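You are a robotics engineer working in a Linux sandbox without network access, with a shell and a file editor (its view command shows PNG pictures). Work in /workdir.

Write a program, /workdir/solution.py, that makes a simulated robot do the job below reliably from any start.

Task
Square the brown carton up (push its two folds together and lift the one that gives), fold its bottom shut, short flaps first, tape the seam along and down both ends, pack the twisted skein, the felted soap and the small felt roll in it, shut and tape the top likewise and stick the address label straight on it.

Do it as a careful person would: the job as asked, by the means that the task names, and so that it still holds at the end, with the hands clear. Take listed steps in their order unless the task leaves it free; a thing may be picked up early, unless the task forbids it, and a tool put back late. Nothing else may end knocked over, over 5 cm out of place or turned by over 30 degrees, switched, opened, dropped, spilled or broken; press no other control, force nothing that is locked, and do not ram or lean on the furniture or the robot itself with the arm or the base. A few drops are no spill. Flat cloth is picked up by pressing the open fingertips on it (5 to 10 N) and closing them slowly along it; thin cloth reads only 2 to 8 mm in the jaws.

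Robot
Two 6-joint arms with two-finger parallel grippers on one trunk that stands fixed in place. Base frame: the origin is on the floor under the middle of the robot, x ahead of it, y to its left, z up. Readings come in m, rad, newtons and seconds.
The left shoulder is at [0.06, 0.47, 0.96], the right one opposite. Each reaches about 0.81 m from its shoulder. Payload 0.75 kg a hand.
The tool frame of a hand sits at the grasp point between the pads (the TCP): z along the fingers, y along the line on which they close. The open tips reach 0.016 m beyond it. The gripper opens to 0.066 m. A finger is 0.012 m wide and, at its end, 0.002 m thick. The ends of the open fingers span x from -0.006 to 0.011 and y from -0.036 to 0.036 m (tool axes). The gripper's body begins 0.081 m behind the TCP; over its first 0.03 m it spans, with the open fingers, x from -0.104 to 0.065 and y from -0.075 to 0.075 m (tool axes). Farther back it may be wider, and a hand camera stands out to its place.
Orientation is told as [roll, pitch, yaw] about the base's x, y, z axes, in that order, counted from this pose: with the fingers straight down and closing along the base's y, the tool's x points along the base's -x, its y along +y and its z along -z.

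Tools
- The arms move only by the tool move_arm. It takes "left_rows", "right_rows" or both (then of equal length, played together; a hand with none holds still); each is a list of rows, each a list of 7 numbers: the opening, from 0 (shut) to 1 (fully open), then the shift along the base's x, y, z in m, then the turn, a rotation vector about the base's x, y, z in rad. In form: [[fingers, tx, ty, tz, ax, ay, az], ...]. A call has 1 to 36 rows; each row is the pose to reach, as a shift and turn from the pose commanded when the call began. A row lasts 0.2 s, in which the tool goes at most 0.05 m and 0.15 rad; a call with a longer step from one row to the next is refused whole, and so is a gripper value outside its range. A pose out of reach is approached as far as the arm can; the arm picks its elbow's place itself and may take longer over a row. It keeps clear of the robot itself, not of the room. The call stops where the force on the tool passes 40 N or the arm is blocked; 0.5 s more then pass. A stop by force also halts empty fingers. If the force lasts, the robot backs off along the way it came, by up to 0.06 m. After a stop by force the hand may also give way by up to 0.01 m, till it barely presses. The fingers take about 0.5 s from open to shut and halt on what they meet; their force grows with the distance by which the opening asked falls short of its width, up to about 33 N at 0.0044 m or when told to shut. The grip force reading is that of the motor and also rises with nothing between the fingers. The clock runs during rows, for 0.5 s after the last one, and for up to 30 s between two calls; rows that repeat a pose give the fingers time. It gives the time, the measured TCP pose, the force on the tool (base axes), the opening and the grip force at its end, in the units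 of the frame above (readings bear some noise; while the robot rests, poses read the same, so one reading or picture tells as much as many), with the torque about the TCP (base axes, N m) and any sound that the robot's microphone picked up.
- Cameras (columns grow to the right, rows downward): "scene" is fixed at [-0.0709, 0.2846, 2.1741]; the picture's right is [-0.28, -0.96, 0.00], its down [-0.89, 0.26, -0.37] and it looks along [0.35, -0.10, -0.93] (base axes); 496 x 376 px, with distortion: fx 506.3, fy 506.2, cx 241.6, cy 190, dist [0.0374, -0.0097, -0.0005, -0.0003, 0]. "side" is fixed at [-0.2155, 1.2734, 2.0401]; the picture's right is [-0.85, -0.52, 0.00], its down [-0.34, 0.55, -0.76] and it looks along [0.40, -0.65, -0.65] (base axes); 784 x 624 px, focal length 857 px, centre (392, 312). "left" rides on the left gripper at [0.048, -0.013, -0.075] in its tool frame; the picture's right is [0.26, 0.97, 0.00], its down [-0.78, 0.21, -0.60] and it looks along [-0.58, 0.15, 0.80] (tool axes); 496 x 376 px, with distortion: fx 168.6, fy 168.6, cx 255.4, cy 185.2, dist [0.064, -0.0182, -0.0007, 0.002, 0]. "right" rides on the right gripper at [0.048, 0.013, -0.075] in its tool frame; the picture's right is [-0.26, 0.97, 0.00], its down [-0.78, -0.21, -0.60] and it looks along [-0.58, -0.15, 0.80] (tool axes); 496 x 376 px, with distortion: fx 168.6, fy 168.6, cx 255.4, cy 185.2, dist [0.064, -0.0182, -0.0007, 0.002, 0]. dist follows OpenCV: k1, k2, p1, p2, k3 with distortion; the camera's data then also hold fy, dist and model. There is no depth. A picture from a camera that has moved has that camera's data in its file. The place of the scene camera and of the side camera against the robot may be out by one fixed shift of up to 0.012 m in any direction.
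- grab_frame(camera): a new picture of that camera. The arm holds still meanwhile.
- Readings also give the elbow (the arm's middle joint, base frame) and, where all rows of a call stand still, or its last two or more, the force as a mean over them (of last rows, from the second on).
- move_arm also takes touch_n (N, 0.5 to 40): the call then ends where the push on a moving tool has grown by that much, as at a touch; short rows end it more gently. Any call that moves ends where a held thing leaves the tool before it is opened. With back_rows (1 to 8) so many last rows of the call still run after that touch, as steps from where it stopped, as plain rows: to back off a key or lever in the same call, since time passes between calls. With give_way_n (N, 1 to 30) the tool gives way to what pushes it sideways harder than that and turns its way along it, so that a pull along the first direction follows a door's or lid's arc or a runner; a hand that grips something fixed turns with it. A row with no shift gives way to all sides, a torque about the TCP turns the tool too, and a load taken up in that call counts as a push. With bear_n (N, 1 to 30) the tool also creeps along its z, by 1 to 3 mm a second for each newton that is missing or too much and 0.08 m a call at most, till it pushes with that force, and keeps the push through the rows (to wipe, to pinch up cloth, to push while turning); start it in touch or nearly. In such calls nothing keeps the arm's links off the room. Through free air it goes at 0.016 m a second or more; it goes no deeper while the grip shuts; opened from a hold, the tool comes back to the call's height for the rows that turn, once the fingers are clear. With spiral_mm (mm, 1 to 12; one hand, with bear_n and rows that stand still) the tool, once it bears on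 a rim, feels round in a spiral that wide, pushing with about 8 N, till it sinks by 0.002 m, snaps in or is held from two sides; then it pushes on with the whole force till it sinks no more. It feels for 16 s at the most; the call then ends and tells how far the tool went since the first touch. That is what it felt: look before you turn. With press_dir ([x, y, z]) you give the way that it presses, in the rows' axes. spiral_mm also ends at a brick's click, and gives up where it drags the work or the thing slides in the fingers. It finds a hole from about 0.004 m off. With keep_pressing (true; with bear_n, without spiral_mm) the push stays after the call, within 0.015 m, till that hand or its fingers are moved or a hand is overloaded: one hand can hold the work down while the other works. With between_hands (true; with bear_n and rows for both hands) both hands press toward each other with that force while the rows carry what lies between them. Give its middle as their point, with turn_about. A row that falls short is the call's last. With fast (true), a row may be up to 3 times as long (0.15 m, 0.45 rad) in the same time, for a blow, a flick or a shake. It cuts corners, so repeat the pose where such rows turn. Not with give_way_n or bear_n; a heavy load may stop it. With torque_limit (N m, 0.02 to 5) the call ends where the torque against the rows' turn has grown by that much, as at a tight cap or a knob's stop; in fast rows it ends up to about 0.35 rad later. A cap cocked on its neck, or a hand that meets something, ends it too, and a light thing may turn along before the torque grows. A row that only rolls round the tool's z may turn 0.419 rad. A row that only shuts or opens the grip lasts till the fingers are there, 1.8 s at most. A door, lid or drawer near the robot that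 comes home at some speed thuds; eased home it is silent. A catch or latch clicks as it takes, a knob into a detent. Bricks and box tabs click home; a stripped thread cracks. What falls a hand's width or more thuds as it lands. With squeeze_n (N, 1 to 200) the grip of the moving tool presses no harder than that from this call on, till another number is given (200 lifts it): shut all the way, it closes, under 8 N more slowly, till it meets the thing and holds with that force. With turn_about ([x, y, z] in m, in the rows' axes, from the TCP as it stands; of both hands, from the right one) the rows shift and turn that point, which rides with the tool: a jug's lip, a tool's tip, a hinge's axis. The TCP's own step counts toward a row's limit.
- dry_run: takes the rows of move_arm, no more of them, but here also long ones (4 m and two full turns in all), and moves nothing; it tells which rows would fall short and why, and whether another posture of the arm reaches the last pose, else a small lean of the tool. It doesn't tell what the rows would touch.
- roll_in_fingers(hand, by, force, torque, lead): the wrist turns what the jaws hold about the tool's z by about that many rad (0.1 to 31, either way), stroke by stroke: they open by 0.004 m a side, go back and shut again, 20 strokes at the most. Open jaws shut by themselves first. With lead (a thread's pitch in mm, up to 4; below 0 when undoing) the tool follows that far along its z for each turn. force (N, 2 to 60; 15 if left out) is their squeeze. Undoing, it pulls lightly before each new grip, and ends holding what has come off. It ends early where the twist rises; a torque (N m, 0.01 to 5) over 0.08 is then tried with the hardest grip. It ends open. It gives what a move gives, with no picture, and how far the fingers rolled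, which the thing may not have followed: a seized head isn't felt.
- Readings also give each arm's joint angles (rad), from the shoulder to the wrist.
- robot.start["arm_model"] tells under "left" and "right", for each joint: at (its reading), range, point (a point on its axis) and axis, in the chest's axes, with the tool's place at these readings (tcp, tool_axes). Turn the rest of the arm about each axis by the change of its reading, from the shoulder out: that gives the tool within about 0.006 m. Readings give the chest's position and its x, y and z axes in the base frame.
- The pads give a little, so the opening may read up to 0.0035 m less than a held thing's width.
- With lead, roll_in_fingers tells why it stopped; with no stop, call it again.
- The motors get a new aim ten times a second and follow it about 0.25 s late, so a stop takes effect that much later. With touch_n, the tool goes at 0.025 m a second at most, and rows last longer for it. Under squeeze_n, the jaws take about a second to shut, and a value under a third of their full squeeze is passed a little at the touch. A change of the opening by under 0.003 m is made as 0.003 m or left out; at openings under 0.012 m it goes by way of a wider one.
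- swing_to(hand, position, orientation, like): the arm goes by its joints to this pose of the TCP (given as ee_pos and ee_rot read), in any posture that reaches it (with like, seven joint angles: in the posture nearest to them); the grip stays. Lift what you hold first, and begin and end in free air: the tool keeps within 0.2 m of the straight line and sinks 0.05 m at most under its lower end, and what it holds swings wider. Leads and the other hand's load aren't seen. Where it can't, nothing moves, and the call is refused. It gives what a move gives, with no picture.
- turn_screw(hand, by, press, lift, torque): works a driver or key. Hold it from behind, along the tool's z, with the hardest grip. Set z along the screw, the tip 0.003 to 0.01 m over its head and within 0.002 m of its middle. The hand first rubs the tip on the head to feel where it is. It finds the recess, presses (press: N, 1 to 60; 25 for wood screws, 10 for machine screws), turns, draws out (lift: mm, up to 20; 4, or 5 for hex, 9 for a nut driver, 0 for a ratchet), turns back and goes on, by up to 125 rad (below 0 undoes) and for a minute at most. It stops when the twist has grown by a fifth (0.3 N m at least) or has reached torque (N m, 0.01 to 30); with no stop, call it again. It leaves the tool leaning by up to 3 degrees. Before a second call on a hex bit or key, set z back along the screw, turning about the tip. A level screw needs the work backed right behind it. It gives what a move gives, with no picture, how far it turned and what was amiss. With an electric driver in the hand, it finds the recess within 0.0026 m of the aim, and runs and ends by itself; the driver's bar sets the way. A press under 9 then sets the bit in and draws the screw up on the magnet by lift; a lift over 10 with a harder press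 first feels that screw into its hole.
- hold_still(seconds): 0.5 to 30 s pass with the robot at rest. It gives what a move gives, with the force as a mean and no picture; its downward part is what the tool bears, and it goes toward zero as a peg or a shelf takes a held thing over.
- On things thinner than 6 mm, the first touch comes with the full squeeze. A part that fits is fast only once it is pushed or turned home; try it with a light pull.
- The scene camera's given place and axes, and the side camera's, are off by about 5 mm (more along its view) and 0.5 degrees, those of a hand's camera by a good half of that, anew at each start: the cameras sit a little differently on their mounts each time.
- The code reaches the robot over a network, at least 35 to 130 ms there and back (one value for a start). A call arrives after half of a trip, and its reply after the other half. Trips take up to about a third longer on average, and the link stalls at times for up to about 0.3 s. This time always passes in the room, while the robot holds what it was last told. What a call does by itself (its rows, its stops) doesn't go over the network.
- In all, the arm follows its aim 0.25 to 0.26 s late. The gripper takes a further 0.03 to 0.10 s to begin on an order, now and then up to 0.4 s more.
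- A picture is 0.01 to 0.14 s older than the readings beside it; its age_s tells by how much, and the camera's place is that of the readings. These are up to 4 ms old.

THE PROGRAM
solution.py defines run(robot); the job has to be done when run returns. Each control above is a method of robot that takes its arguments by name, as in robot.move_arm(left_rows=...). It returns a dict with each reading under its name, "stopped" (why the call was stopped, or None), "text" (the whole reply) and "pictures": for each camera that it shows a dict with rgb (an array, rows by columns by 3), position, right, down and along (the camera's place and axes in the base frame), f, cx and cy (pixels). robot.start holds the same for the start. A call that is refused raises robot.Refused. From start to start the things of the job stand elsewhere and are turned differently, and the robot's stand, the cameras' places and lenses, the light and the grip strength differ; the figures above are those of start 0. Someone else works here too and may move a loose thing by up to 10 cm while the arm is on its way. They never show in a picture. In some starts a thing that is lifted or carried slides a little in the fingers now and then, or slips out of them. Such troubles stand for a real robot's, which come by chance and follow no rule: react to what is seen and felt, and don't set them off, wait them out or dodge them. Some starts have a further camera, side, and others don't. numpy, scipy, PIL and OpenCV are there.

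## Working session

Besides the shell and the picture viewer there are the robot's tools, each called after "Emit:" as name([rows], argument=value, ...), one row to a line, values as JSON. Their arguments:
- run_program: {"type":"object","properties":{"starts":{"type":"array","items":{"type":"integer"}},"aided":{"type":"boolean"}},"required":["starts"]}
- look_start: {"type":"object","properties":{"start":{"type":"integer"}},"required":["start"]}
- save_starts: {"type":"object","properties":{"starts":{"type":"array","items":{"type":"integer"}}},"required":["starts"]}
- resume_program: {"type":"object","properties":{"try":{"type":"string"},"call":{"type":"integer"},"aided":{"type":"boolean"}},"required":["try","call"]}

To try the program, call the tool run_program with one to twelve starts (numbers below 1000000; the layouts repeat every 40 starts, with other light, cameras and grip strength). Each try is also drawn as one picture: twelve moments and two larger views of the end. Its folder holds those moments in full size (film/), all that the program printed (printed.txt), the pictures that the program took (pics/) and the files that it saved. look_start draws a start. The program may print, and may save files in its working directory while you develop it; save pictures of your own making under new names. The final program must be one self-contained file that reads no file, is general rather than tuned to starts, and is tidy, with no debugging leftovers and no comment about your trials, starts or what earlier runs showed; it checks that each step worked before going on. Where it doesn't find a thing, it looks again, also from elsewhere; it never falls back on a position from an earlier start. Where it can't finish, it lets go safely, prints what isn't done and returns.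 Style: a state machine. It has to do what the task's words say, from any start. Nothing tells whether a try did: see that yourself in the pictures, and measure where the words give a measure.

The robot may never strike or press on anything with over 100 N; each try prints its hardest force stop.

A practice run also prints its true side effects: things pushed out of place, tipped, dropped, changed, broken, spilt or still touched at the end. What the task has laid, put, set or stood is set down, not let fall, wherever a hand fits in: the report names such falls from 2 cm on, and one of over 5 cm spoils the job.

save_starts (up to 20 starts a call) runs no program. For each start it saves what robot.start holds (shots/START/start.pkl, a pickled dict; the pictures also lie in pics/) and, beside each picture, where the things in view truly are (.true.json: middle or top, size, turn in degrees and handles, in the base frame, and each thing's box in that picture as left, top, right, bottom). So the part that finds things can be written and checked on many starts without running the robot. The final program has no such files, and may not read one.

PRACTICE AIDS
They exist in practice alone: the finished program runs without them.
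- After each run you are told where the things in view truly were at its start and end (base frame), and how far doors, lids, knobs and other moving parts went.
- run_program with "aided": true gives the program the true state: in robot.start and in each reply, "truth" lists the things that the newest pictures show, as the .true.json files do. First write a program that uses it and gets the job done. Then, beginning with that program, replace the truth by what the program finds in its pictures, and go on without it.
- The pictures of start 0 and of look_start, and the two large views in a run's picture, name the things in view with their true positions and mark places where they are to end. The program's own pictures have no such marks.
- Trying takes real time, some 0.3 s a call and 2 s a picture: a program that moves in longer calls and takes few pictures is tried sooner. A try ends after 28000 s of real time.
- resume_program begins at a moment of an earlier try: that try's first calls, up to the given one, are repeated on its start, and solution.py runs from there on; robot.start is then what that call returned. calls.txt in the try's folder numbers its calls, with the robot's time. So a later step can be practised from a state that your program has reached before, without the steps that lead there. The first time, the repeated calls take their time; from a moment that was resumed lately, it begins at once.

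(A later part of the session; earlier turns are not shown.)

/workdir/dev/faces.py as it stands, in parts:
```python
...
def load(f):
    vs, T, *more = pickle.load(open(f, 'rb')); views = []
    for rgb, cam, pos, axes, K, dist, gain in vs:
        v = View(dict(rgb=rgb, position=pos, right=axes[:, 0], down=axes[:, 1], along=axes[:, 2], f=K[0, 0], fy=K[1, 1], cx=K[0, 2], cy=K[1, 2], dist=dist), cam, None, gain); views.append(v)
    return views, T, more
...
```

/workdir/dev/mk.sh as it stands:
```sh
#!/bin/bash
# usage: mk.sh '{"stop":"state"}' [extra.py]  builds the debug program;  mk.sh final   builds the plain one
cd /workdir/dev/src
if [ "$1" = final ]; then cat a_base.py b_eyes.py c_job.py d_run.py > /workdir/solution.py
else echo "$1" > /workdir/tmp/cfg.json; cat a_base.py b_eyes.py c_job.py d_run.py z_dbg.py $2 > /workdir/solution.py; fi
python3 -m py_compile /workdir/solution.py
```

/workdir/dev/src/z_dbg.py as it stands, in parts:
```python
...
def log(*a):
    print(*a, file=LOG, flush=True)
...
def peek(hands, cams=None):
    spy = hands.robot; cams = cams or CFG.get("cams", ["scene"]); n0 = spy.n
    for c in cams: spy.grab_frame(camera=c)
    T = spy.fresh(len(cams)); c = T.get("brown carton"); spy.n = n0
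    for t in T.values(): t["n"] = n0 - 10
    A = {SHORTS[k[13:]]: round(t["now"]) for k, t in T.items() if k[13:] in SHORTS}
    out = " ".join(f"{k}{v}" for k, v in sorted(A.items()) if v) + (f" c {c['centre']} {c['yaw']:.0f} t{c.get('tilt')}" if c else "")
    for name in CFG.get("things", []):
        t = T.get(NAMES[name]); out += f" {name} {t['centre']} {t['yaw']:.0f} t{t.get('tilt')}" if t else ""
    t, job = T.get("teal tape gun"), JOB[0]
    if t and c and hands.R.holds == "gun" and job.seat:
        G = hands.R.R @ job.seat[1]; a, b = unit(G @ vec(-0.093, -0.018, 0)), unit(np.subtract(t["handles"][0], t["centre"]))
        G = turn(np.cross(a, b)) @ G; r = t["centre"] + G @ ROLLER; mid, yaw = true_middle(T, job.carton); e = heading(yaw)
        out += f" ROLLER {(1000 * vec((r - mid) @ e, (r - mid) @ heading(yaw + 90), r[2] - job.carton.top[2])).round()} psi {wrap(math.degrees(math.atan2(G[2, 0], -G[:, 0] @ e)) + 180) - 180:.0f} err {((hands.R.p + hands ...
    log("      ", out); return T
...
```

Emit:
run_program(starts=[2,4,5,6], aided=true)

```text
start 2: the program ran to its end; ended at 1127 s after 686 calls; force stops 0; side effects: none; picture: runs/098_start2/film.png
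truly, at the start (base frame, m): brown carton middle [0.379, 0.138, 0.742], turned -82.0 degrees; twisted skein middle [0.294, 0.369, 0.758], turned -112.0 degrees; brown carton inside top [0.335, 0.132, 0.813], turned -82.0 degrees; felted soap middle [0.41, 0.369, 0.756], turned 144.0 degrees; small felt roll middle [0.496, 0.365, 0.759], turned -94.0 degrees; address label middle [0.541, -0.487, 0.815], turned -92.0 degrees; brown carton back bottom flap middle [0.312, -0.013, 0.751], turned to 0.0 degrees (shut 90.0, open 0.0); brown carton back wall middle [0.398, -0.001, 0.751], turned to 178.0 degrees (shut 90.0, open 0.0); leaflet middle [0.634, 0.27, 0.887], turned -90.0 degrees; brown carton left wall middle [0.374, 0.172, 0.748], turned to 2.0 degrees (shut 90.0, open 0.0); brown carton left top flap middle [0.456, 0.184, 0.748], turned to 0.0 degrees (shut 90.0, open 0.0); brown carton front bottom flap middle [0.293, 0.126, 0.742], turned to 0.0 degrees (shut 90.0, open 0.0); brown carton left bottom flap middle [0.292, 0.161, 0.748], turned to 0.0 degrees (shut 90.0, open 0.0); brown carton back top flap middle [0.483, 0.011, 0.751], turned to 0.0 degrees (shut 90.0, open 0.0); brown carton front top flap middle [0.464, 0.149, 0.742], turned to 0.0 degrees (shut 90.0, open 0.0); teal tape gun middle [0.481, -0.309, 0.769], turned -6.0 degrees
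truly, at the end (base frame, m): brown carton middle [0.365, -0.057, 0.792], turned 155.0 degrees; twisted skein middle [0.401, -0.001, 0.766], turned -26.0 degrees; felted soap middle [0.413, 0.047, 0.761], turned 156.0 degrees; small felt roll middle [0.36, 0.016, 0.803], turned -24.0 degrees; address label middle [0.398, -0.02, 0.845], turned -116.0 degrees; brown carton front top flap middle [0.38, -0.024, 0.843], turned to 90.3 degrees (shut 90.0, open 0.0); brown carton right top flap middle [0.331, 0.038, 0.839], turned to 90.0 degrees (shut 90.0, open 0.0); brown carton back top flap middle [0.412, 0.041, 0.843], turned to 90.3 degrees (shut 90.0, open 0.0); brown carton back wall middle [0.427, 0.073, 0.792], turned to 89.8 degrees (shut 90.0, open 0.0); brown carton right wall middle [0.299, 0.054, 0.792], turned to 90.2 degrees (shut 90.0, open 0.0); brown carton left top flap middle [0.46, -0.022, 0.839], turned to 90.0 degrees (shut 90.0, open 0.0); brown carton left wall middle [0.492, -0.037, 0.792], turned to 90.2 degrees (shut 90.0, open 0.0); brown carton front bottom flap middle [0.38, -0.024, 0.742], turned to 90.0 degrees (shut 90.0, open 0.0); brown carton back bottom flap middle [0.412, 0.041, 0.742], turned to 90.0 degrees (shut 90.0, open 0.0); teal tape gun middle [0.484, -0.307, 0.769], turned -8.0 degrees; brown carton left bottom flap middle [0.46, -0.022, 0.745], turned to 89.7 degrees (shut 90.0, open 0.0)
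truly, parts that move: brown carton back bottom flap turns from 90 (shut) to 0 (open) degrees: 0 at the start, -1.4 to 90.4 on the way, 90 at the end; brown carton back wall turns from 90 (shut) to 0 (open) degrees: 178 at the start, 45 to 178 on the way, 89.8 at the end; brown carton left wall turns from 90 (shut) to 0 (open) degrees: 2 at the start, 2 to 135 on the way, 90.2 at the end; brown carton left top flap turns from 90 (shut) to 0 (open) degrees: 0 at the start, -0.4 to 139.7 on the way, 90 at the end; brown carton front bottom flap turns from 90 (shut) to 0 (open) degrees: 0 at the start, -7.5 to 90.7 on the way, 90 at the end; brown carton left bottom flap turns from 90 (shut) to 0 (open) degrees: 0 at the start, -3.5 to 104.8 on the way, 89.7 at the end; brown carton back top flap turns from 90 (shut) to 0 (open) degrees: 0 at the start, -76.8 to 90.3 on the way, 90.3 at the end; brown carton front top flap turns from 90 (shut) to 0 (open) degrees: 0 at the start, -79.2 to 90.3 on the way, 90.3 at the end
  fit 136 bottom up 0.399 0.039 -75 sh-0 q0.47 -28,-28,-0@87/93 ? ? ? 1s
fold_near: the near flap has not gone down
  fit 173 bottom up 0.397 0.006 -54 sh-0 q0.49 ? 27,23,-8@-5/-1 -6,-28,-3@-10/2 ? 1s
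  fit 200 bottom up 0.392 0.024 -78 sh-8 q0.44 ? ? ? ? 1s
fold_near: the near flap has not gone down
  REACH tape:1647 right short 0.009 to [0.134 0.113 1.172] q [ 1.71  0.69  0.43 -0.92  1.55  0.1 ]
  fit 332 bottom up 0.364 0.009 -27 sh-3 q0.65 1,3,-0@90/98 2,2,-0@92/90 0,2,-0@90/90 0,3,-0@88/90 0s
  fit 332 bottom up 0.356 -0.002 -35 sh1 q0.62 -15,-20,-0@90/98 -2,-11,-0@88/90 0,4,-0@90/90 -11,-6,-0@91/90 1s
  fit 345 bottom up 0.363 -0.012 -34 sh-0 q0.42 ? -1,7,-43@86/90 ? ? 1s
  fit 429 upright 0.366 0.064 16 sh4 q0.60 -24,-8,-0@3/-0 -28,-10,-0@-39/-36 -25,-10,-0@-1/-0 -21,-8,-0@-38/-38 1s
stow: the carton has been moved
  fit 495 upright 0.387 0.047 11 sh-1 q0.54 ? 36,-4,4@-11/-0 -3,24,-4@-4/-6 ? 1s
  fit 547 upright 0.338 0.000 -95 sh1 q0.44 ? ? ? ? 1s
  fit 660 upright 0.397 0.012 -25 sh1 q0.64 2,3,-0@90/90 0,4,-0@90/90 2,3,-0@90/90 3,2,-0@91/90 0s
  fit 660 upright 0.398 0.025 -32 sh-1 q0.57 -3,5,-0@90/90 11,13,-0@89/90 9,29,-0@90/90 -6,21,-0@91/90 1s
survey@0 make_room@31 square@31 inspect_lying@50 stand_up@54 far@68 far@95 near@122 recover@149 inspect@155 far@159 near@186 recover@209 inspect@215 near@219 right@242 left@251 take_gun@258 right_gun@265 tape@266 right_gun@280 tape@281 put_gun@310 check_tape@315 tip_over@323 set_upright@345 spread@360 pick@372 stow@381 pick@393 stow@402 pick@415 stow@425 recover@429 inspect@437 pick@441 stow@453 pick@463 gather@469 far@481 far@508 near@533 right@556 left@565 take_gun@572 right_gun@579 tape@580 right_gun@594 tape@595 put_gun@625 check_tape@630 take_label@642 stick_label@651 press_label@673 -> done

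start 4: the program ran to its end; ended at 726 s after 420 calls; force stops 5, the hardest at 40 N; side effects: order roll is still touched; picture: runs/098_start4/film.png
truly, at the start (base frame, m): brown carton middle [0.415, 0.21, 0.742], turned -90.0 degrees; twisted skein middle [0.376, 0.577, 0.758], turned -174.0 degrees; brown carton inside top [0.37, 0.21, 0.813], turned -90.0 degrees; felted soap middle [0.362, 0.468, 0.756], turned -18.0 degrees; small felt roll middle [0.534, 0.409, 0.759], turned 97.0 degrees; address label middle [0.445, -0.31, 0.815], turned -90.0 degrees; brown carton back bottom flap middle [0.329, 0.07, 0.751], turned to 0.0 degrees (shut 90.0, open 0.0); brown carton right bottom flap middle [0.333, 0.035, 0.744], turned to -0.0 degrees (shut 90.0, open 0.0); brown carton back wall middle [0.415, 0.07, 0.751], turned to 178.0 degrees (shut 90.0, open 0.0); brown carton right wall middle [0.415, 0.035, 0.744], turned to 2.0 degrees (shut 90.0, open 0.0); brown carton front bottom flap middle [0.329, 0.21, 0.742], turned to 0.0 degrees (shut 90.0, open 0.0); brown carton left bottom flap middle [0.333, 0.245, 0.748], turned to 0.0 degrees (shut 90.0, open 0.0); brown carton back top flap middle [0.501, 0.07, 0.751], turned to 0.0 degrees (shut 90.0, open 0.0); brown carton right top flap middle [0.497, 0.035, 0.744], turned to -0.0 degrees (shut 90.0, open 0.0); brown carton left wall middle [0.415, 0.245, 0.748], turned to 2.0 degrees (shut 90.0, open 0.0); leaflet middle [0.634, 0.42, 0.887], turned -90.0 degrees
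truly, at the end (base frame, m): brown carton middle [0.32, -0.074, 0.792], turned -180.0 degrees; twisted skein middle [0.294, -0.045, 0.766], turned -174.0 degrees; brown carton inside top [0.32, -0.002, 0.748], turned -180.0 degrees; felted soap middle [0.293, 0.027, 0.762], turned 1.0 degrees; small felt roll middle [0.311, -0.001, 0.961], turned -176.0 degrees; address label middle [0.445, -0.31, 0.815], turned -90.0 degrees; brown carton back top flap middle [0.313, 0.088, 0.873], turned to -31.9 degrees (shut 90.0, open 0.0); brown carton right top flap middle [0.211, -0.003, 0.875], turned to 1.3 degrees (shut 90.0, open 0.0); brown carton front top flap middle [0.32, -0.097, 0.871], turned to -39.3 degrees (shut 90.0, open 0.0); brown carton left top flap middle [0.424, -0.002, 0.875], turned to 0.0 degrees (shut 90.0, open 0.0); brown carton back wall middle [0.313, 0.069, 0.792], turned to 92.7 degrees (shut 90.0, open 0.0); brown carton right wall middle [0.21, -0.003, 0.792], turned to 87.3 degrees (shut 90.0, open 0.0); brown carton left wall middle [0.424, -0.002, 0.792], turned to 87.3 degrees (shut 90.0, open 0.0); brown carton back bottom flap middle [0.313, 0.034, 0.742], turned to 90.2 degrees (shut 90.0, open 0.0); brown carton front bottom flap middle [0.32, -0.038, 0.742], turned to 90.2 degrees (shut 90.0, open 0.0); brown carton right bottom flap middle [0.246, -0.001, 0.746], turned to 89.9 degrees (shut 90.0, open 0.0)
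truly, parts that move: brown carton back bottom flap turns from 90 (shut) to 0 (open) degrees: 0 at the start, -1.4 to 90.4 on the way, 90.2 at the end; brown carton right bottom flap turns from 90 (shut) to 0 (open) degrees: -0 at the start, -0 to 172 on the way, 89.9 at the end; brown carton back wall turns from 90 (shut) to 0 (open) degrees: 178 at the start, 45 to 178 on the way, 92.7 at the end; brown carton right wall turns from 90 (shut) to 0 (open) degrees: 2 at the start, 2 to 135 on the way, 87.3 at the end; brown carton front bottom flap turns from 90 (shut) to 0 (open) degrees: 0 at the start, -5.7 to 90.8 on the way, 90.2 at the end; brown carton left bottom flap turns from 90 (shut) to 0 (open) degrees: 0 at the start, -3.4 to 106 on the way, 89.9 at the end; brown carton back top flap turns from 90 (shut) to 0 (open) degrees: 0 at the start, -79.1 to 17.6 on the way, -31.9 at the end; brown carton right top flap turns from 90 (shut) to 0 (open) degrees: -0 at the start, -0 to 1.5 on the way, 1.3 at the end
he commanded pose is now the measured one
  STOP 198 in row 7 (right hand): the force on the tool passed its limit at 40 N (the reading
  REACH free_hands:1104 right short 0.033 to [ 0.504 -0.001  1.007] q [ 0.75  0.92  0.35  0.2   1.44 -0.36]
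recover: stopped in row 7 (right hand): the force on the tool passed its limit at 40 N (the readings are from after the stop); the commanded pose is now the measured one
  STOP 199 in row 4 (right hand): the force on the tool passed its limit at 40 N (the reading
  REACH free_hands:1104 right short 0.042 to [ 0.5   -0.008  0.966] q [ 0.75  0.93  0.45  0.2   1.43 -0.37]
recover: stopped in row 4 (right hand): the force on the tool passed its limit at 40 N (the readings are from after the stop); the commanded pose is now the measured one
  STOP 200 in row 5 (right hand): the force on the tool passed its limit at 40 N (the reading
  REACH free_hands:1104 right short 0.047 to [ 0.497 -0.018  0.958] q [ 0.74  0.93  0.47  0.19  1.47 -0.37]
recover: stopped in row 5 (right hand): the force on the tool passed its limit at 40 N (the readings are from after the stop); the commanded pose is now the measured one
  STOP 201 in row 6 (right hand): the force on the tool passed its limit at 40 N (the reading
  REACH free_hands:1104 right short 0.046 to [ 0.486 -0.028  0.954] q [ 0.74  0.92  0.48  0.2   1.54 -0.36]
recover: stopped in row 6 (right hand): the force on the tool passed its limit at 40 N (the readings are from after the stop); the commanded pose is now the measured one
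  REACH free_hands:1104 right short 0.046 to [ 0.456 -0.055  1.052] q [ 0.74  0.77  0.43  0.2   1.74 -0.32]
  fit 310 bottom up 0.337 0.049 -4 sh-4 q0.54 ? ? ? ? 1s
  fit 394 upright 0.338 0.024 11 sh7 q0.50 12,28,-0@4/0 0,13,-0@-37/-32 15,3,-0@1/1 27,19,-0@-42/-39 1s
stow: the carton has been moved
  choose left [] [ 0.1  0.5  1.5  0.1  1.1 -1.4] 2.82
  choose left [0.0, 4.0] [ 0.1  0.5  1.5  0.1  1.1 -1.4] 2.77
stow: the carton has been moved
survey@0 make_room@31 inspect_lying@37 make_room@41 square@41 inspect_lying@60 stand_up@64 far@78 near@103 recover@134 inspect@140 near@144 right@167 left@176 take_gun@183 right_gun@190 tape@191 recover@197 recover@198 recover@199 recover@200 recover@201 inspect@209 left@213 take_gun@220 right_gun@227 tape@231 right_gun@245 tape@246 put_gun@275 check_tape@280 tip_over@288 set_upright@310 spread@324 pick@336 stow@346 pick@358 stow@368 pick@381 stow@390 recover@394 inspect@402 pick@406 stow@416 recover@420 -> recover

start 5: the program ran to its end; ended at 975 s after 589 calls; force stops 0; side effects: none; picture: runs/098_start5/film.png
truly, at the start (base frame, m): brown carton middle [0.422, 0.247, 0.742], turned -72.0 degrees; twisted skein middle [0.352, 0.605, 0.758], turned 81.0 degrees; brown carton inside top [0.379, 0.233, 0.813], turned -72.0 degrees; felted soap middle [0.432, 0.432, 0.756], turned -76.0 degrees; small felt roll middle [0.483, 0.611, 0.759], turned 141.0 degrees; address label middle [0.499, -0.306, 0.815], turned -103.0 degrees; brown carton back bottom flap middle [0.383, 0.087, 0.751], turned to 0.0 degrees (shut 90.0, open 0.0); brown carton front bottom flap middle [0.34, 0.221, 0.742], turned to 0.0 degrees (shut 90.0, open 0.0); brown carton back wall middle [0.465, 0.114, 0.751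], turned to 178.0 degrees (shut 90.0, open 0.0); brown carton left bottom flap middle [0.333, 0.255, 0.748], turned to 0.0 degrees (shut 90.0, open 0.0); brown carton left wall middle [0.411, 0.281, 0.748], turned to 2.0 degrees (shut 90.0, open 0.0); brown carton back top flap middle [0.547, 0.141, 0.751], turned to 0.0 degrees (shut 90.0, open 0.0); teal tape gun middle [0.539, -0.127, 0.769], turned 11.0 degrees; brown carton front top flap middle [0.504, 0.274, 0.742], turned to 0.0 degrees (shut 90.0, open 0.0); brown carton left top flap middle [0.489, 0.306, 0.748], turned to 0.0 degrees (shut 90.0, open 0.0); leaflet middle [0.638, 0.352, 0.887], turned -85.0 degrees
truly, at the end (base frame, m): brown carton middle [0.333, -0.017, 0.861], turned -25.0 degrees; twisted skein middle [0.352, 0.605, 0.758], turned 81.0 degrees; brown carton inside top [0.364, 0.048, 0.906], turned -25.0 degrees; felted soap middle [0.432, 0.432, 0.756], turned -76.0 degrees; small felt roll middle [0.483, 0.611, 0.759], turned 141.0 degrees; address label middle [0.499, -0.306, 0.815], turned -103.0 degrees; brown carton front bottom flap middle [0.348, 0.016, 0.912], turned to 90.3 degrees (shut 90.0, open 0.0); brown carton left bottom flap middle [0.3, 0.078, 0.908], turned to 90.0 degrees (shut 90.0, open 0.0); brown carton back bottom flap middle [0.381, 0.08, 0.912], turned to 90.3 degrees (shut 90.0, open 0.0); brown carton left wall middle [0.268, 0.094, 0.861], turned to 89.4 degrees (shut 90.0, open 0.0); brown carton back wall middle [0.396, 0.113, 0.861], turned to 90.6 degrees (shut 90.0, open 0.0); brown carton right bottom flap middle [0.429, 0.017, 0.902], turned to 99.8 degrees (shut 90.0, open 0.0); brown carton right wall middle [0.461, 0.002, 0.861], turned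 to 89.4 degrees (shut 90.0, open 0.0); brown carton front top flap middle [0.333, -0.016, 0.775], turned to 1.3 degrees (shut 90.0, open 0.0); brown carton left top flap middle [0.268, 0.094, 0.779], turned to 0.0 degrees (shut 90.0, open 0.0); brown carton back top flap middle [0.395, 0.112, 0.775], turned to 1.7 degrees (shut 90.0, open 0.0)
truly, parts that move: brown carton back bottom flap turns from 90 (shut) to 0 (open) degrees: 0 at the start, -1.1 to 90.4 on the way, 90.3 at the end; brown carton front bottom flap turns from 90 (shut) to 0 (open) degrees: 0 at the start, -5.4 to 91.1 on the way, 90.3 at the end; brown carton back wall turns from 90 (shut) to 0 (open) degrees: 178 at the start, 45 to 178 on the way, 90.6 at the end; brown carton left bottom flap turns from 90 (shut) to 0 (open) degrees: 0 at the start, -3.4 to 103.6 on the way, 90 at the end; brown carton left wall turns from 90 (shut) to 0 (open) degrees: 2 at the start, 2 to 135 on the way, 89.4 at the end; brown carton back top flap turns from 90 (shut) to 0 (open) degrees: 0 at the start, -0.9 to 2.4 on the way, 1.7 at the end; brown carton front top flap turns from 90 (shut) to 0 (open) degrees: 0 at the start, -2.5 to 4.7 on the way, 1.3 at the end; brown carton left top flap turns from 90 (shut) to 0 (open) degrees: 0 at the start, 0 to 0 on the way, 0 at the end
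q0.65 -0,3,-0@108/108 -4,1,-0@-4/-1 -5,-3,-0@99/2 -2,-1,-0@2/-1 1s
fold_near: the near flap has not gone down
  fit 230 bottom up 0.400 0.023 -40 sh-3 q0.63 -5,-8,-0@181/106 -0,-7,-0@-4/-1 -0,-2,-0@99/2 -5,-3,-0@7/-1 1s
fold_near: the near flap has not gone down
  fit 267 bottom up 0.400 0.022 -41 sh-2 q0.63 -7,-11,-0@181/104 -1,-8,-0@-4/-1 -1,-2,-0@98/6 -6,-4,-0@5/-1 1s
fold_near: the near flap has not gone down
  fit 308 bottom up 0.400 0.030 -35 sh-4 q0.64 -0,4,-0@104/102 -4,1,-0@-1/-1 -6,-3,-0@99/6 -2,-1,-0@1/-1 1s
fold_near: the near flap has not gone down
  fit 336 bottom up 0.402 0.027 -46 sh1 q0.53 ? ? -11,-23,-3@-3/6 ? 1s
  fit 363 bottom up 0.410 0.012 -75 sh-3 q0.59 ? 22,24,4@-8/111 -15,2,-4@7/-1 12,10,-0@-22/-5 1s
  fit 444 bottom up 0.365 0.048 -26 sh-1 q0.65 -0,-0,-0@90/100 1,-0,-0@88/90 0,0,-0@90/90 -1,1,-0@89/90 1s
  fit 457 on end 0.369 0.075 -6 sh1 q0.55 ? ? ? ? 1s
  fit 466 bottom up 0.366 0.047 -24 sh-1 q0.66 2,1,-0@86/100 1,-1,-0@79/90 0,-3,-0@86/90 1,-1,-0@82/90 1s
  fit 479 on end 0.370 0.073 -7 sh1 q0.55 ? ? ? ? 1s
  fit 488 bottom up 0.366 0.048 -25 sh-0 q0.65 2,-0,-0@86/100 1,-0,-0@79/90 2,-1,-0@90/90 3,-0,-0@78/90 0s
  fit 488 bottom up 0.367 0.047 -25 sh-0 q0.64 3,0,-0@86/100 1,-1,-0@79/90 1,-3,-0@90/90 3,-2,-0@78/90 1s
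  fit 501 on end 0.375 0.066 -15 sh-0 q0.56 ? ? ? ? 1s
  fit 510 bottom up 0.365 0.048 -26 sh-1 q0.65 1,-0,-0@86/100 1,-1,-0@78/90 1,0,-0@90/90 0,0,-0@81/90 0s
  fit 510 bottom up 0.365 0.048 -25 sh-1 q0.65 1,-0,-0@86/100 1,-1,-0@79/90 1,-1,-0@90/90 1,0,-0@82/90 1s
  fit 523 on end 0.375 0.061 -15 sh-1 q0.54 ? ? ? ? 1s
  fit 545 on end 0.370 0.073 -7 sh1 q0.57 ? ? ? ? 1s
  fit 554 bottom up 0.364 0.049 -25 sh-2 q0.66 -0,1,-0@63/100 1,0,-0@78/90 -0,1,-0@86/90 -2,2,-0@54/90 1s
  fit 567 on end 0.376 0.065 -15 sh1 q0.54 ? ? ? ? 1s
  fit 576 bottom up 0.365 0.047 -26 sh1 q0.66 0,-3,-0@54/100 -0,-1,-0@101/90 2,0,-0@87/90 2,-2,-0@78/90 1s
  fit 589 on end 0.375 0.062 -15 sh-1 q0.54 ? ? ? ? 1s
survey@0 make_room@31 inspect_lying@37 make_room@41 square@41 inspect_lying@57 make_room@61 square@61 inspect_lying@77 make_room@81 square@81 inspect_lying@100 stand_up@104 far@118 far@145 near@170 recover@197 inspect@203 near@207 recover@234 inspect@240 near@244 recover@275 inspect@281 near@285 recover@312 inspect@318 far@322 near@349 right@372 left@378 take_gun@385 right_gun@392 tape@393 put_gun@422 check_tape@427 tip_over@435 tip_over@457 tip_over@479 tip_over@501 tip_over@523 tip_over@545 tip_over@567 tip_over@589 -> tip_over

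start 6: the program ran to its end; ended at 921 s after 579 calls; force stops 3, the hardest at 42 N; side effects: order back bottom is still touched; order front bottom is still touched; picture: runs/098_start6/film.png
truly, at the start (base frame, m): brown carton middle [0.515, 0.11, 0.742], turned -90.0 degrees; twisted skein middle [0.471, 0.307, 0.758], turned 158.0 degrees; brown carton inside top [0.47, 0.11, 0.813], turned -90.0 degrees; felted soap middle [0.503, 0.471, 0.756], turned 102.0 degrees; small felt roll middle [0.379, 0.472, 0.759], turned -114.0 degrees; address label middle [0.545, -0.41, 0.815], turned -90.0 degrees; brown carton back bottom flap middle [0.429, -0.03, 0.751], turned to 0.0 degrees (shut 90.0, open 0.0); brown carton right bottom flap middle [0.433, -0.065, 0.744], turned to -0.0 degrees (shut 90.0, open 0.0); brown carton left bottom flap middle [0.433, 0.145, 0.748], turned to 0.0 degrees (shut 90.0, open 0.0); brown carton front bottom flap middle [0.429, 0.11, 0.742], turned to 0.0 degrees (shut 90.0, open 0.0); brown carton left wall middle [0.515, 0.145, 0.748], turned to 2.0 degrees (shut 90.0, open 0.0); brown carton back wall middle [0.515, -0.03, 0.751], turned to 178.0 degrees (shut 90.0, open 0.0); leaflet middle [0.734, 0.32, 0.887], turned -90.0 degrees; brown carton right wall middle [0.515, -0.065, 0.744], turned to 2.0 degrees (shut 90.0, open 0.0); brown carton left top flap middle [0.597, 0.145, 0.748], turned to 0.0 degrees (shut 90.0, open 0.0); brown carton front top flap middle [0.601, 0.11, 0.742], turned to 0.0 degrees (shut 90.0, open 0.0)
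truly, at the end (base frame, m): brown carton middle [0.418, -0.044, 0.859], turned -25.0 degrees; twisted skein middle [0.471, 0.307, 0.758], turned 158.0 degrees; brown carton inside top [0.448, 0.021, 0.904], turned -25.0 degrees; felted soap middle [0.503, 0.471, 0.756], turned 102.0 degrees; small felt roll middle [0.379, 0.472, 0.759], turned -114.0 degrees; address label middle [0.545, -0.41, 0.815], turned -90.0 degrees; brown carton left bottom flap middle [0.383, 0.051, 0.907], turned to 90.0 degrees (shut 90.0, open 0.0); brown carton left wall middle [0.351, 0.066, 0.86], turned to 90.3 degrees (shut 90.0, open 0.0); brown carton front bottom flap middle [0.433, -0.012, 0.91], turned to 90.3 degrees (shut 90.0, open 0.0); brown carton back bottom flap middle [0.462, 0.054, 0.911], turned to 90.3 degrees (shut 90.0, open 0.0); brown carton front top flap middle [0.414, -0.053, 0.774], turned to -18.1 degrees (shut 90.0, open 0.0); teal tape gun middle [0.543, -0.163, 0.769], turned -173.0 degrees; brown carton back wall middle [0.478, 0.087, 0.861], turned to 89.7 degrees (shut 90.0, open 0.0); brown carton left top flap middle [0.352, 0.067, 0.777], turned to -0.0 degrees (shut 90.0, open 0.0); brown carton right bottom flap middle [0.513, -0.009, 0.9], turned to 100.3 degrees (shut 90.0, open 0.0); brown carton right wall middle [0.545, -0.023, 0.86], turned to 90.3 degrees (shut 90.0, open 0.0)
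truly, parts that move: brown carton back bottom flap turns from 90 (shut) to 0 (open) degrees: 0 at the start, -1.4 to 90.4 on the way, 90.3 at the end; brown carton right bottom flap turns from 90 (shut) to 0 (open) degrees: -0 at the start, -0 to 172 on the way, 100.3 at the end; brown carton left bottom flap turns from 90 (shut) to 0 (open) degrees: 0 at the start, -3.4 to 100.8 on the way, 90 at the end; brown carton front bottom flap turns from 90 (shut) to 0 (open) degrees: 0 at the start, -6 to 91 on the way, 90.3 at the end; brown carton left wall turns from 90 (shut) to 0 (open) degrees: 2 at the start, 2 to 135 on the way, 90.3 at the end; brown carton back wall turns from 90 (shut) to 0 (open) degrees: 178 at the start, 45 to 178 on the way, 89.7 at the end; brown carton right wall turns from 90 (shut) to 0 (open) degrees: 2 at the start, 2 to 135 on the way, 90.3 at the end; brown carton left top flap turns from 90 (shut) to 0 (open) degrees: 0 at the start, 0 to 0 on the way, -0 at the end
0 -12,-22,-0@88/90 -13,-23,-0@90/90 -14,-22,-0@88/90 1s
  choose right [30.0, 6.0] [ 0.9  0.5  1.5 -0.6  1.2 -1.4] 2.71
  STOP 490 in row 3 (right hand): the force on the tool passed its limit at 41 N (the reading
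take_gun: stopped in row 3 (right hand): the force on the tool passed its limit at 41 N (the readings are from after the stop); the commanded pose is now the measured one
  fit 507 bottom up 0.433 0.000 -36 sh2 q0.63 -12,-25,-0@90/100 7,-14,-0@78/90 6,8,-0@90/90 -13,-3,-0@96/90 1s
  fit 511 bottom up 0.401 -0.057 -25 sh-2 q0.64 ? ? ? ? 1s
  fit 515 bottom up 0.441 0.010 -16 sh0 q0.60 10,18,-0@90/100 -7,5,-0@86/90 -2,-16,-0@90/90 15,-3,-0@84/90 1s
fold_left: the carton does not show as it should
  fit 532 bottom up 0.427 -0.010 -33 sh1 q0.60 -18,-27,-0@90/100 -3,-19,-0@93/90 -4,-3,-0@90/90 -19,-10,-0@92/90 1s
  fit 536 bottom up 0.425 -0.018 -24 sh-2 q0.66 -12,-21,-0@90/100 -12,-23,-0@88/90 -14,-24,-0@90/90 -14,-21,-0@89/90 1s
  fit 540 bottom up 0.425 -0.017 -24 sh-2 q0.62 -11,-19,-0@90/100 -12,-22,-0@88/90 -14,-25,-0@90/90 -13,-21,-0@88/90 1s
  STOP 545 in row 3 (right hand): the force on the tool passed its limit at 42 N (the reading
take_gun: stopped in row 3 (right hand): the force on the tool passed its limit at 42 N (the readings are from after the stop); the commanded pose is now the measured one
  fit 566 bottom up 0.446 0.023 -24 sh-1 q0.64 6,18,-0@90/100 6,16,-0@89/90 4,14,-0@90/90 5,16,-0@87/90 1s
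  fit 570 bottom up 0.428 -0.015 -25 sh-1 q0.65 -13,-21,-0@90/100 -12,-22,-0@90/90 -13,-22,-0@90/90 -15,-21,-0@88/90 1s
  fit 574 bottom up 0.442 0.025 -22 sh-3 q0.62 3,23,-0@90/100 1,18,-0@89/90 -1,14,-0@90/90 0,19,-0@86/90 1s
  STOP 579 in row 3 (right hand): the force on the tool passed its limit at 40 N (the reading
take_gun: stopped in row 3 (right hand): the force on the tool passed its limit at 40 N (the readings are from after the stop); the commanded pose is now the measured one
survey@0 make_room@31 inspect_lying@37 make_room@41 square@41 inspect_lying@60 stand_up@64 far@78 far@105 near@133 recover@164 inspect@170 far@174 near@201 recover@232 inspect@238 far@242 near@277 recover@308 inspect@314 near@318 right@341 left@347 take_gun@358 right_gun@365 tape@369 right_gun@383 tape@384 put_gun@413 check_tape@418 left@426 take_gun@441 right_gun@448 recover@451 inspect@457 left@461 take_gun@476 recover@490 inspect@496 left@500 recover@515 inspect@521 left@525 take_gun@540 recover@545 inspect@551 left@559 take_gun@574 recover@579 -> recover
```

```bash
cd /workdir; cat > dev/lg.sh <<'E'
#!/bin/bash
# lg.sh run from to : log between calls
awk -v a=$2 -v b=$3 '/^== /{n=$3} n>=a && n<b' /workdir/runs/$1/log.txt | sed 's/  */ /g; s/\[ /[/g; s/ \]/]/g' | cut -c1-${4:-170}
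E
chmod +x dev/lg.sh; dev/lg.sh 098_start5 118 198
```

```text
== fold_far 118
 choose left [0.055, -20.0, 180.0, 0.055, -20.0, 180.0] [1. 0.1 1.5 0. 1.2 0.] 0.09
 [119 198s travel:508] l [0.281 0.063 1.024] e[-2 0 -1] r0 F[-3 7 -3] w0.0661
 fit 122 bottom up 0.375 0.040 -58 sh-13 q0.85 1,-1,-0@4/0 1,-0,-0@0/-1 2,-0,-0@-0/0 2,-1,-0@1/0 1s
 [123 201s pinch:1380] l [0.283 0.054 0.948] e[1 0 1] r0 F[0 -1 3] w0.0661
 [124 203s jaws:379] l [0.283 0.053 0.947] e[0 -1 0] r0 F[2 -1 6] w0.0023
 [125 204s hold:1446] l [0.277 0.05 0.947] e[-1 -1 0] r0 F[-2 6 -2] w0.0023
 [126 206s set_down:1410] l [0.274 0.075 0.949] e[-1 1 -6] r1 F[3 -8 -1] w0.0023
 [127 207s set_down:1411] l [0.275 0.079 0.947] e[-1 0 0] r1 F[3 -5 4] w0.0023
 [128 208s hold:1450] l [0.275 0.079 0.947] e[-1 1 0] r0 F[4 -5 6] w0.0023
 [129 209s travel:508] r [0.309 -0.155 1.029] e[-2 0 0] r0 F[0 0 -3] w0.0661
 fit 132 bottom up 0.360 0.032 -80 sh-12 q0.79 2,-1,-4@5/0 4,1,-6@3/-1 5,-0,-3@1/0 3,-2,-0@-7/-3 1s
 fit 132 bottom up 0.355 0.031 -76 sh-12 q0.67 6,-1,-4@4/0 -1,5,-6@1/-1 -7,-3,-3@-1/0 -2,-8,-0@-2/-3 1s
 tips [-61. -75. 33.]
 choose right [6.0] [0.8 0.3 1.3 -0.1 1.5 0.6] 0.18
 [133 214s travel:508] r [0.397 -0.153 1.017] e[1 -1 -1] r0 F[-6 -5 -3] w0.0661
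 [134 216s fold_far:1470] r [0.395 -0.144 0.96] e[1 -1 2] r0 F[0 0 4] w0.0661
 [135 220s fold_far:1471] r [0.409 -0.048 0.889] e[6 0 9] r1 F[3 1 10] w0.0655
 [136 222s fold_far:1472] r [0.408 -0.049 0.888] e[5 1 8] r2 F[8 9 6] w0.0133
 [137 224s jaws:379] r [0.408 -0.049 0.889] e[5 1 8] r2 F[7 9 6] w0.0
 [138 226s jaws:379] r [0.408 -0.05 0.888] e[5 0 8] r2 F[5 5 5] w0.0658
 [139 228s fold_far:1475] r [0.383 -0.052 1.005] e[-1 1 -5] r1 F[-2 -3 -3] w0.0661
 [140 230s jaws:379] l [0.275 0.079 0.947] e[-1 1 0] r0 F[0 -3 -1] w0.0661
 [141 230s let_go:1393] l [0.27 0.089 1.003] e[0 -1 -2] r0 F[0 0 -4] w0.0661
 [142 235s travel:508] l [0.31 0.231 1.031] e[1 -1 1] r0 F[5 -3 2] w0.0661 r [0.31 -0.137 1.03] e[0 1 0] r0 F[5 4 1] w0.0661
 fit 145 bottom up 0.364 0.051 -79 sh-1 q0.88 2,-0,-0@67/1 2,1,-0@1/-1 0,-0,-0@-0/0 1,-2,-0@-1/-1 1s
== fold_far 145
 choose left [0.055, -20.0, 180.0, 0.055, -20.0, 180.0] [1. 0. 1.6 0.1 1.2 -0.4] 0.05
 [146 239s travel:508] l [0.279 0.093 1.024] e[0 0 -2] r0 F[-4 5 -3] w0.0661
 fit 149 bottom up 0.364 0.050 -79 sh-1 q0.86 1,-1,-0@64/1 2,-1,-0@0/-1 1,-1,-0@-0/0 1,-1,-0@-2/-1 1s
 [150 242s pinch:1380] l [0.282 0.086 0.948] e[0 0 1] r0 F[1 -1 3] w0.0661
 [151 243s jaws:379] l [0.282 0.086 0.947] e[0 0 0] r0 F[0 0 5] w0.0023
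 [152 245s hold:1446] l [0.279 0.085 0.947] e[0 0 0] r1 F[5 -5 4] w0.0023
 [153 246s hold:1450] l [0.279 0.085 0.947] e[0 0 0] r1 F[4 -8 3] w0.0023
 [154 247s travel:508] r [0.314 -0.134 1.027] e[0 0 -3] r0 F[-5 -4 -3] w0.0661
 fit 157 bottom up 0.362 0.052 -78 sh-1 q0.84 2,-0,-1@65/1 2,1,-1@1/-1 1,0,-1@0/0 1,-1,-0@-6/-4 1s
 tips [-50. -75. 32.]
 choose right [6.0] [0.8 0.3 1.3 -0.1 1.5 0.6] 0.18
 [158 251s travel:508] r [0.38 -0.138 1.018] e[1 -1 0] r0 F[-6 -6 -4] w0.0661
 [159 253s fold_far:1470] r [0.377 -0.127 0.96] e[0 0 2] r0 F[1 1 3] w0.0661
 [160 258s fold_far:1471] r [0.403 -0.033 0.885] e[-7 7 5] r1 F[-1 2 6] w0.0661
 STOP 161 in row 4 (right hand): the held thing left the tool; the commanded pose is now the
 [161 260s fold_far:1472] r [0.406 -0.039 0.882] e[0 0 0] r0 F[2 3 2] w0.0136
 [162 261s jaws:379] r [0.406 -0.039 0.882] e[0 -1 0] r0 F[-2 -4 0] w0.0064
 [163 264s jaws:379] r [0.406 -0.04 0.882] e[0 -1 0] r0 F[-2 -2 0] w0.0658
 [164 266s fold_far:1475] r [0.386 -0.043 1.005] e[0 0 -7] r1 F[-7 -8 -4] w0.0658
 [165 267s jaws:379] l [0.283 0.087 0.947] e[3 2 0] r2 F[-1 3 -4] w0.0661
 [166 268s let_go:1393] l [0.278 0.096 1.005] e[4 0 0] r2 F[0 -2 -5] w0.0661
 [167 272s travel:508] l [0.316 0.236 1.032] e[3 -1 2] r2 F[5 -3 2] w0.0661 r [0.312 -0.131 1.025] e[-1 1 -5] r1 F[4 4 1] w0.0658
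 fit 170 bottom up 0.367 0.056 -76 sh-1 q0.88 1,-0,-0@101/109 -0,1,-0@-0/-1 0,-0,-0@-1/0 1,-2,-0@-0/-1 1s
== fold_near 170
 choose right [-0.025, 20.0, 0.0, -0.025, 20.0, 0.0] [1. 0.5 1. 0.3 1.4 -0.8] 0.24
 [171 277s travel:508] r [0.303 0.013 1.023] e[0 -1 -3] r0 F[-6 -9 -5] w0.0658
 fit 174 bottom up 0.366 0.056 -76 sh-2 q0.87 0,-1,-0@106/109 -0,-1,-0@-1/-1 1,-0,-0@-1/0 -0,-1,-0@1/-1 1s
 [175 280s pinch:1380] r [0.303 0.021 0.947] e[1 0 0] r0 F[2 1 2] w0.0658
 [176 282s jaws:379] r [0.303 0.022 0.945] e[2 1 -2] r0 F[4 5 6] w0.0023
 [177 284s hold:1446] r [0.297 0.02 0.944] e[-1 0 -2] r0 F[4 6 3] w0.0023
 [178 286s set_down:1410] r [0.339 -0.022 0.949] e[0 -1 -6] r1 F[-6 -8 -3] w0.0023
 [179 287s set_down:1411] r [0.349 -0.025 0.944] e[-3 1 -2] r0 F[-7 -8 0] w0.0023
 [180 288s hold:1450] r [0.349 -0.025 0.944] e[-3 1 -2] r0 F[-4 -2 3] w0.0023
 [181 289s travel:508] l [0.322 0.234 1.028] e[3 -1 -1] r1 F[-4 1 -4] w0.0661
 fit 184 bottom up 0.365 0.050 -27 sh-2 q0.87 3,-0,-1@107/109 2,1,-2@1/-1 3,2,-1@-1/0 2,1,-0@-6/-4 1s
 fit 184 bottom up 0.337 0.038 -85 sh0 q0.50 ? ? ? ? 1s
 tips [19. -74. 30.]
 [185 296s travel:508] l [0.258 0.191 1.] e[2 0 2] r1 F[2 -5 2] w0.0661
 [186 297s fold_near:1491] l [0.274 0.183 0.958] e[-1 1 0] r0 F[0 0 3] w0.0661
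 [187 302s fold_near:1492] l [0.336 0.131 0.892] e[-3 4 -8] r2 F[-7 10 0] w0.029 r [0.371 -0.037 0.945] e[19 -12 -2] r4 F[3 -4 6] w0.0035
 [188 303s jaws:379] r [0.351 -0.025 0.945] e[0 1 -2] r0 F[-8 -8 -2] w0.0661
 [189 304s let_go:1393] r [0.361 -0.035 1.002] e[0 0 -3] r0 F[-7 -7 -4] w0.0661
 [190 309s travel:508] r [0.316 -0.133 1.029] e[0 1 -1] r0 F[5 4 1] w0.0661
 fit 193 bottom up 0.398 0.031 -35 sh-4 q0.65 -0,3,-0@108/108 -4,1,-0@-4/-1 -5,-3,-0@99/2 -2,-1,-0@2/-1 1s
 [194 314s travel:508] r [0.23 -0.086 1.029] e[0 0 -1] r0 F[2 4 1] w0.0661
 fit 197 bottom up 0.400 0.030 -36 sh-4 q0.71 0,1,-0@105/108 -2,-1,-0@-3/-1 -3,-3,-0@98/2 -1,-1,-0@2/-1 1s
 tips [-109. 43. -19.]
 TROUBLE the near flap has not gone down
== recover 197
 [198 316s jaws:379] r [0.23 -0.086 1.029] e[0 -1 -1] r0 F[0 2 -1] w0.0661
 [199 318s let_go:1393] r [0.216 -0.099 1.082] e[0 0 -1] r0 F[1 0 -3] w0.0661
 [200 318s free_hands:1104] r [0.216 -0.099 1.087] e[0 0 -1] r0 F[0 1 -4] w0.0661
 [201 320s jaws:379] l [0.338 0.126 0.898] e[-1 0 -3] r1 F[-4 4 0] w0.0661
 [202 321s let_go:1393] l [0.323 0.135 0.952] e[1 0 -2] r0 F[0 1 -4] w0.0661
 [203 323s free_hands:1104] l [0.321 0.135 1.072] e[0 -1 -2] r0 F[0 0 -6] w0.0661
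```

```bash
cd /workdir; dev/lg.sh 098_start2 481 533 | grep -E "fit|fold_far|tips|jaws" | head -16; for s in 2 4 6; do grep -hE "^==|  fit|tips" runs/098_start$s/log.txt | awk '/^==/{if(p ~ /fold_far|fold_near|inspect$/) print p, n, l, t; p=$2; n=$3; t=""} /fit/{if($0 !~ /q0.[0-5]/) l=$0} /tips/{t=$0}' | sed 's/[-0-9]*,[-0-9]*,[-0-9]*@//g; s/  */ /g'; echo; done
```

```text
== fold_far 481
 fit 485 upright 0.391 0.077 16 sh3 q0.86 2,3,-0@3/-0 -0,3,-0@-6/-8 0,3,-0@-2/-0 1,4,-0@-9/-8 1s
 [487 807s jaws:379] l [0.372 -0.009 0.879] e[-1 -1 -1] r0 F[-1 4 0] w0.0023
 fit 495 upright 0.357 0.021 -81 sh2 q0.86 1,4,-0@-0/-0 2,4,-0@-7/-9 2,5,-0@1/-0 1,5,-0@-6/-6 1s
 fit 495 upright 0.387 0.047 11 sh-1 q0.54 ? 36,-4,4@-11/-0 -3,24,-4@-4/-6 ? 1s
 tips [-37. -77. 34.]
 [497 823s fold_far:1470] r [0.363 -0.159 0.888] e[1 0 -1] r0 F[1 0 3] w0.066
 [498 828s fold_far:1471] r [0.396 -0.071 0.815] e[-4 6 5] r1 F[0 2 6] w0.066
 [499 830s fold_far:1472] r [0.394 -0.07 0.814] e[-6 8 3] r1 F[3 8 1] w0.0222
 [500 832s jaws:379] r [0.394 -0.07 0.814] e[-6 8 3] r1 F[3 8 2] w0.0222
 [501 833s jaws:379] r [0.398 -0.075 0.812] e[-2 4 2] r1 F[4 7 1] w0.066
 [502 835s fold_far:1475] r [0.38 -0.083 0.936] e[0 -1 -5] r1 F[0 2 -4] w0.066
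 [503 837s jaws:379] l [0.274 0.046 0.879] e[-4 -1 -2] r1 F[2 -4 -1] w0.066
 fit 508 upright 0.356 0.021 -82 sh2 q0.90 1,5,-0@80/77 0,5,-0@-5/-9 0,4,-0@2/-0 1,4,-0@-9/-8 1s
== fold_far 508
 fit 512 upright 0.356 0.020 -82 sh3 q0.86 1,4,-0@78/77 1,5,-0@-6/-9 1,4,-0@3/-0 1,2,-0@-9/-8 1s
fold_far 68 fit 95 bottom up 0.369 0.038 -75 sh-3 q0.82 56/12 1/-1 3/0 -2/-1 1s tips [-58. -75. 31.]
fold_far 95 fit 122 bottom up 0.365 0.030 -77 sh-2 q0.89 94/93 -0/-1 3/0 0/-1 1s tips [-56. -77. 30.]
fold_near 122 fit 149 bottom up 0.395 -0.006 -37 sh-4 q0.73 98/93 -2/-1 102/2 -0/-1 1s tips [-112. 40. -17.]
inspect 155 fit 159 bottom up 0.400 -0.007 -37 sh-2 q0.88 6/93 -1/-1 2/2 0/-1 2s 
fold_far 159 fit 186 bottom up 0.366 0.023 -79 sh-5 q0.85 114/114 2/-1 -0/1 -7/-1 1s tips [-51. -79. 34.]
fold_near 186 fit 209 bottom up 0.391 -0.003 -38 sh-4 q0.72 114/113 -1/-1 101/4 -1/-1 1s tips [-111. 36. -18.]
inspect 215 fit 219 bottom up 0.397 -0.006 -38 sh-2 q0.88 115/113 -1/-1 4/4 -1/-1 2s 
fold_near 219 fit 242 bottom up 0.364 0.015 -31 sh0 q0.78 109/98 -0/-1 102/105 -2/-1 1s tips [-57. 54. -13.]
inspect 437 fit 441 upright 0.391 0.077 16 sh2 q0.90 2/-0 -36/-36 -3/-0 -39/-38 2s 
fold_far 481 fit 508 upright 0.356 0.021 -82 sh2 q0.90 80/77 -5/-9 2/-0 -9/-8 1s tips [-37. -77. 34.]
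fold_far 508 fit 533 upright 0.354 0.017 -83 sh2 q0.90 83/81 -5/-9 2/-0 -9/-8 1s tips [-47. -76. 32.]
fold_near 533 fit 556 upright 0.393 0.010 -30 sh4 q0.85 85/81 -7/-8 101/102 -7/-8 1s tips [-61. 60. -11.]

fold_far 78 fit 103 bottom up 0.363 0.070 -68 sh-2 q0.88 111/111 0/-1 -2/1 -4/-1 1s tips [-61. -72. 31.]
fold_near 103 fit 134 bottom up 0.400 0.057 -37 sh-4 q0.69 111/108 -1/-1 97/2 -2/-1 2s tips [-110. 39. -20.]
inspect 140 fit 144 bottom up 0.407 0.053 -37 sh-3 q0.86 109/108 -0/-1 0/2 -1/-1 2s 
fold_near 144 fit 167 bottom up 0.359 0.076 -28 sh0 q0.82 104/94 1/0 106/106 1/-1 1s tips [-56. 59. -14.]
inspect 209 fit 213 bottom up 0.360 0.062 -23 sh-4 q0.87 87/94 56/53 89/89 57/53 1s 
inspect 402 fit 406 upright 0.326 0.009 5 sh2 q0.88 1/0 -33/-32 88/1 -39/-39 2s 

fold_far 78 fit 105 bottom up 0.403 0.043 -78 sh-1 q0.77 53/1 0/-1 -2/0 -0/-1 1s tips [-50. -83. 30.]
fold_far 105 fit 133 bottom up 0.398 0.030 -79 sh0 q0.82 103/107 1/-1 4/0 -1/-1 1s tips [-41. -77. 33.]
fold_near 133 fit 164 bottom up 0.448 -0.012 -43 sh-0 q0.66 102/106 7/-1 99/2 -3/-1 1s tips [-106. 31. -18.]
inspect 170 fit 174 bottom up 0.453 -0.020 -43 sh-0 q0.80 8/105 -1/-1 2/2 -1/-1 2s 
fold_far 174 fit 201 bottom up 0.401 0.017 -80 sh1 q0.78 101/111 1/-1 1/1 -1/-1 1s tips [-43. -84. 29.]
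fold_near 201 fit 232 bottom up 0.447 -0.020 -42 sh-1 q0.74 106/109 -1/-1 100/2 0/-1 2s tips [-107. 42. -19.]
inspect 238 fit 242 bottom up 0.454 -0.027 -43 sh0 q0.82 11/109 -1/-1 2/2 -0/-1 1s 
fold_far 242 fit 277 bottom up 0.397 0.017 -81 sh2 q0.81 112/114 2/-1 0/1 -0/-1 1s tips [-43. -80. 34.]
fold_near 277 fit 308 bottom up 0.447 -0.012 -42 sh-2 q0.66 111/112 4/-1 98/2 -3/-1 1s tips [-105. 34. -19.]
inspect 314 fit 318 bottom up 0.452 -0.019 -43 sh-1 q0.81 117/112 0/-1 2/2 -1/-1 1s 
fold_near 318 fit 341 bottom up 0.416 -0.001 -35 sh3 q0.77 101/100 2/-1 100/101 -1/-1 1s tips [-51. 52. -13.]
inspect 457 fit 461 bottom up 0.420 -0.011 -29 sh1 q0.72 12/100 32/90 86/90 53/90 1s 
inspect 496 fit 500 bottom up 0.434 0.004 -27 sh2 q0.73 14/100 63/90 88/90 55/90 1s 
inspect 521 fit 525 bottom up 0.436 0.001 -27 sh2 q0.81 14/100 32/90 87/90 58/90 1s 
inspect 551 fit 559 bottom up 0.437 0.007 -24 sh-2 q0.71 85/100 181/90 6/90 57/90 2s 
```

```bash
cd /workdir; sed -i 's/round(t\["now"\])/round(t["now"], 1)/' dev/src/z_dbg.py; dev/mk.sh '{"max":1,"stop":"recover","peek":["fold_near"],"every":1,"cams":["scene","left","right"]}'; python3 - <<'E'
import pickle
vs,T,*m=pickle.load(open('/workdir/runs/098_start5/fit184.pkl','rb'))
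for k,t in T.items():
    if 'carton' in k and 'top' not in k: print(k[13:], t.get('size'), t.get('now'), t.get('pivot'))
E
```

```text
 [0.21, 0.101, 0.004] None None
inside [0.198, 0.128] None None
left bottom flap None 0.3 [0.267, 0.096, 0.909]
left wall None 87.1 [0.303, 0.157, 0.864]
front bottom flap None -4.0 [0.328, -0.014, 0.912]
back bottom flap None -1.0 [0.398, 0.112, 0.914]
back wall None 92.9 [0.491, 0.064, 0.864]
right bottom flap None 108.8 [0.458, 0.002, 0.909]
right wall None 87.1 [0.423, -0.058, 0.861]
```

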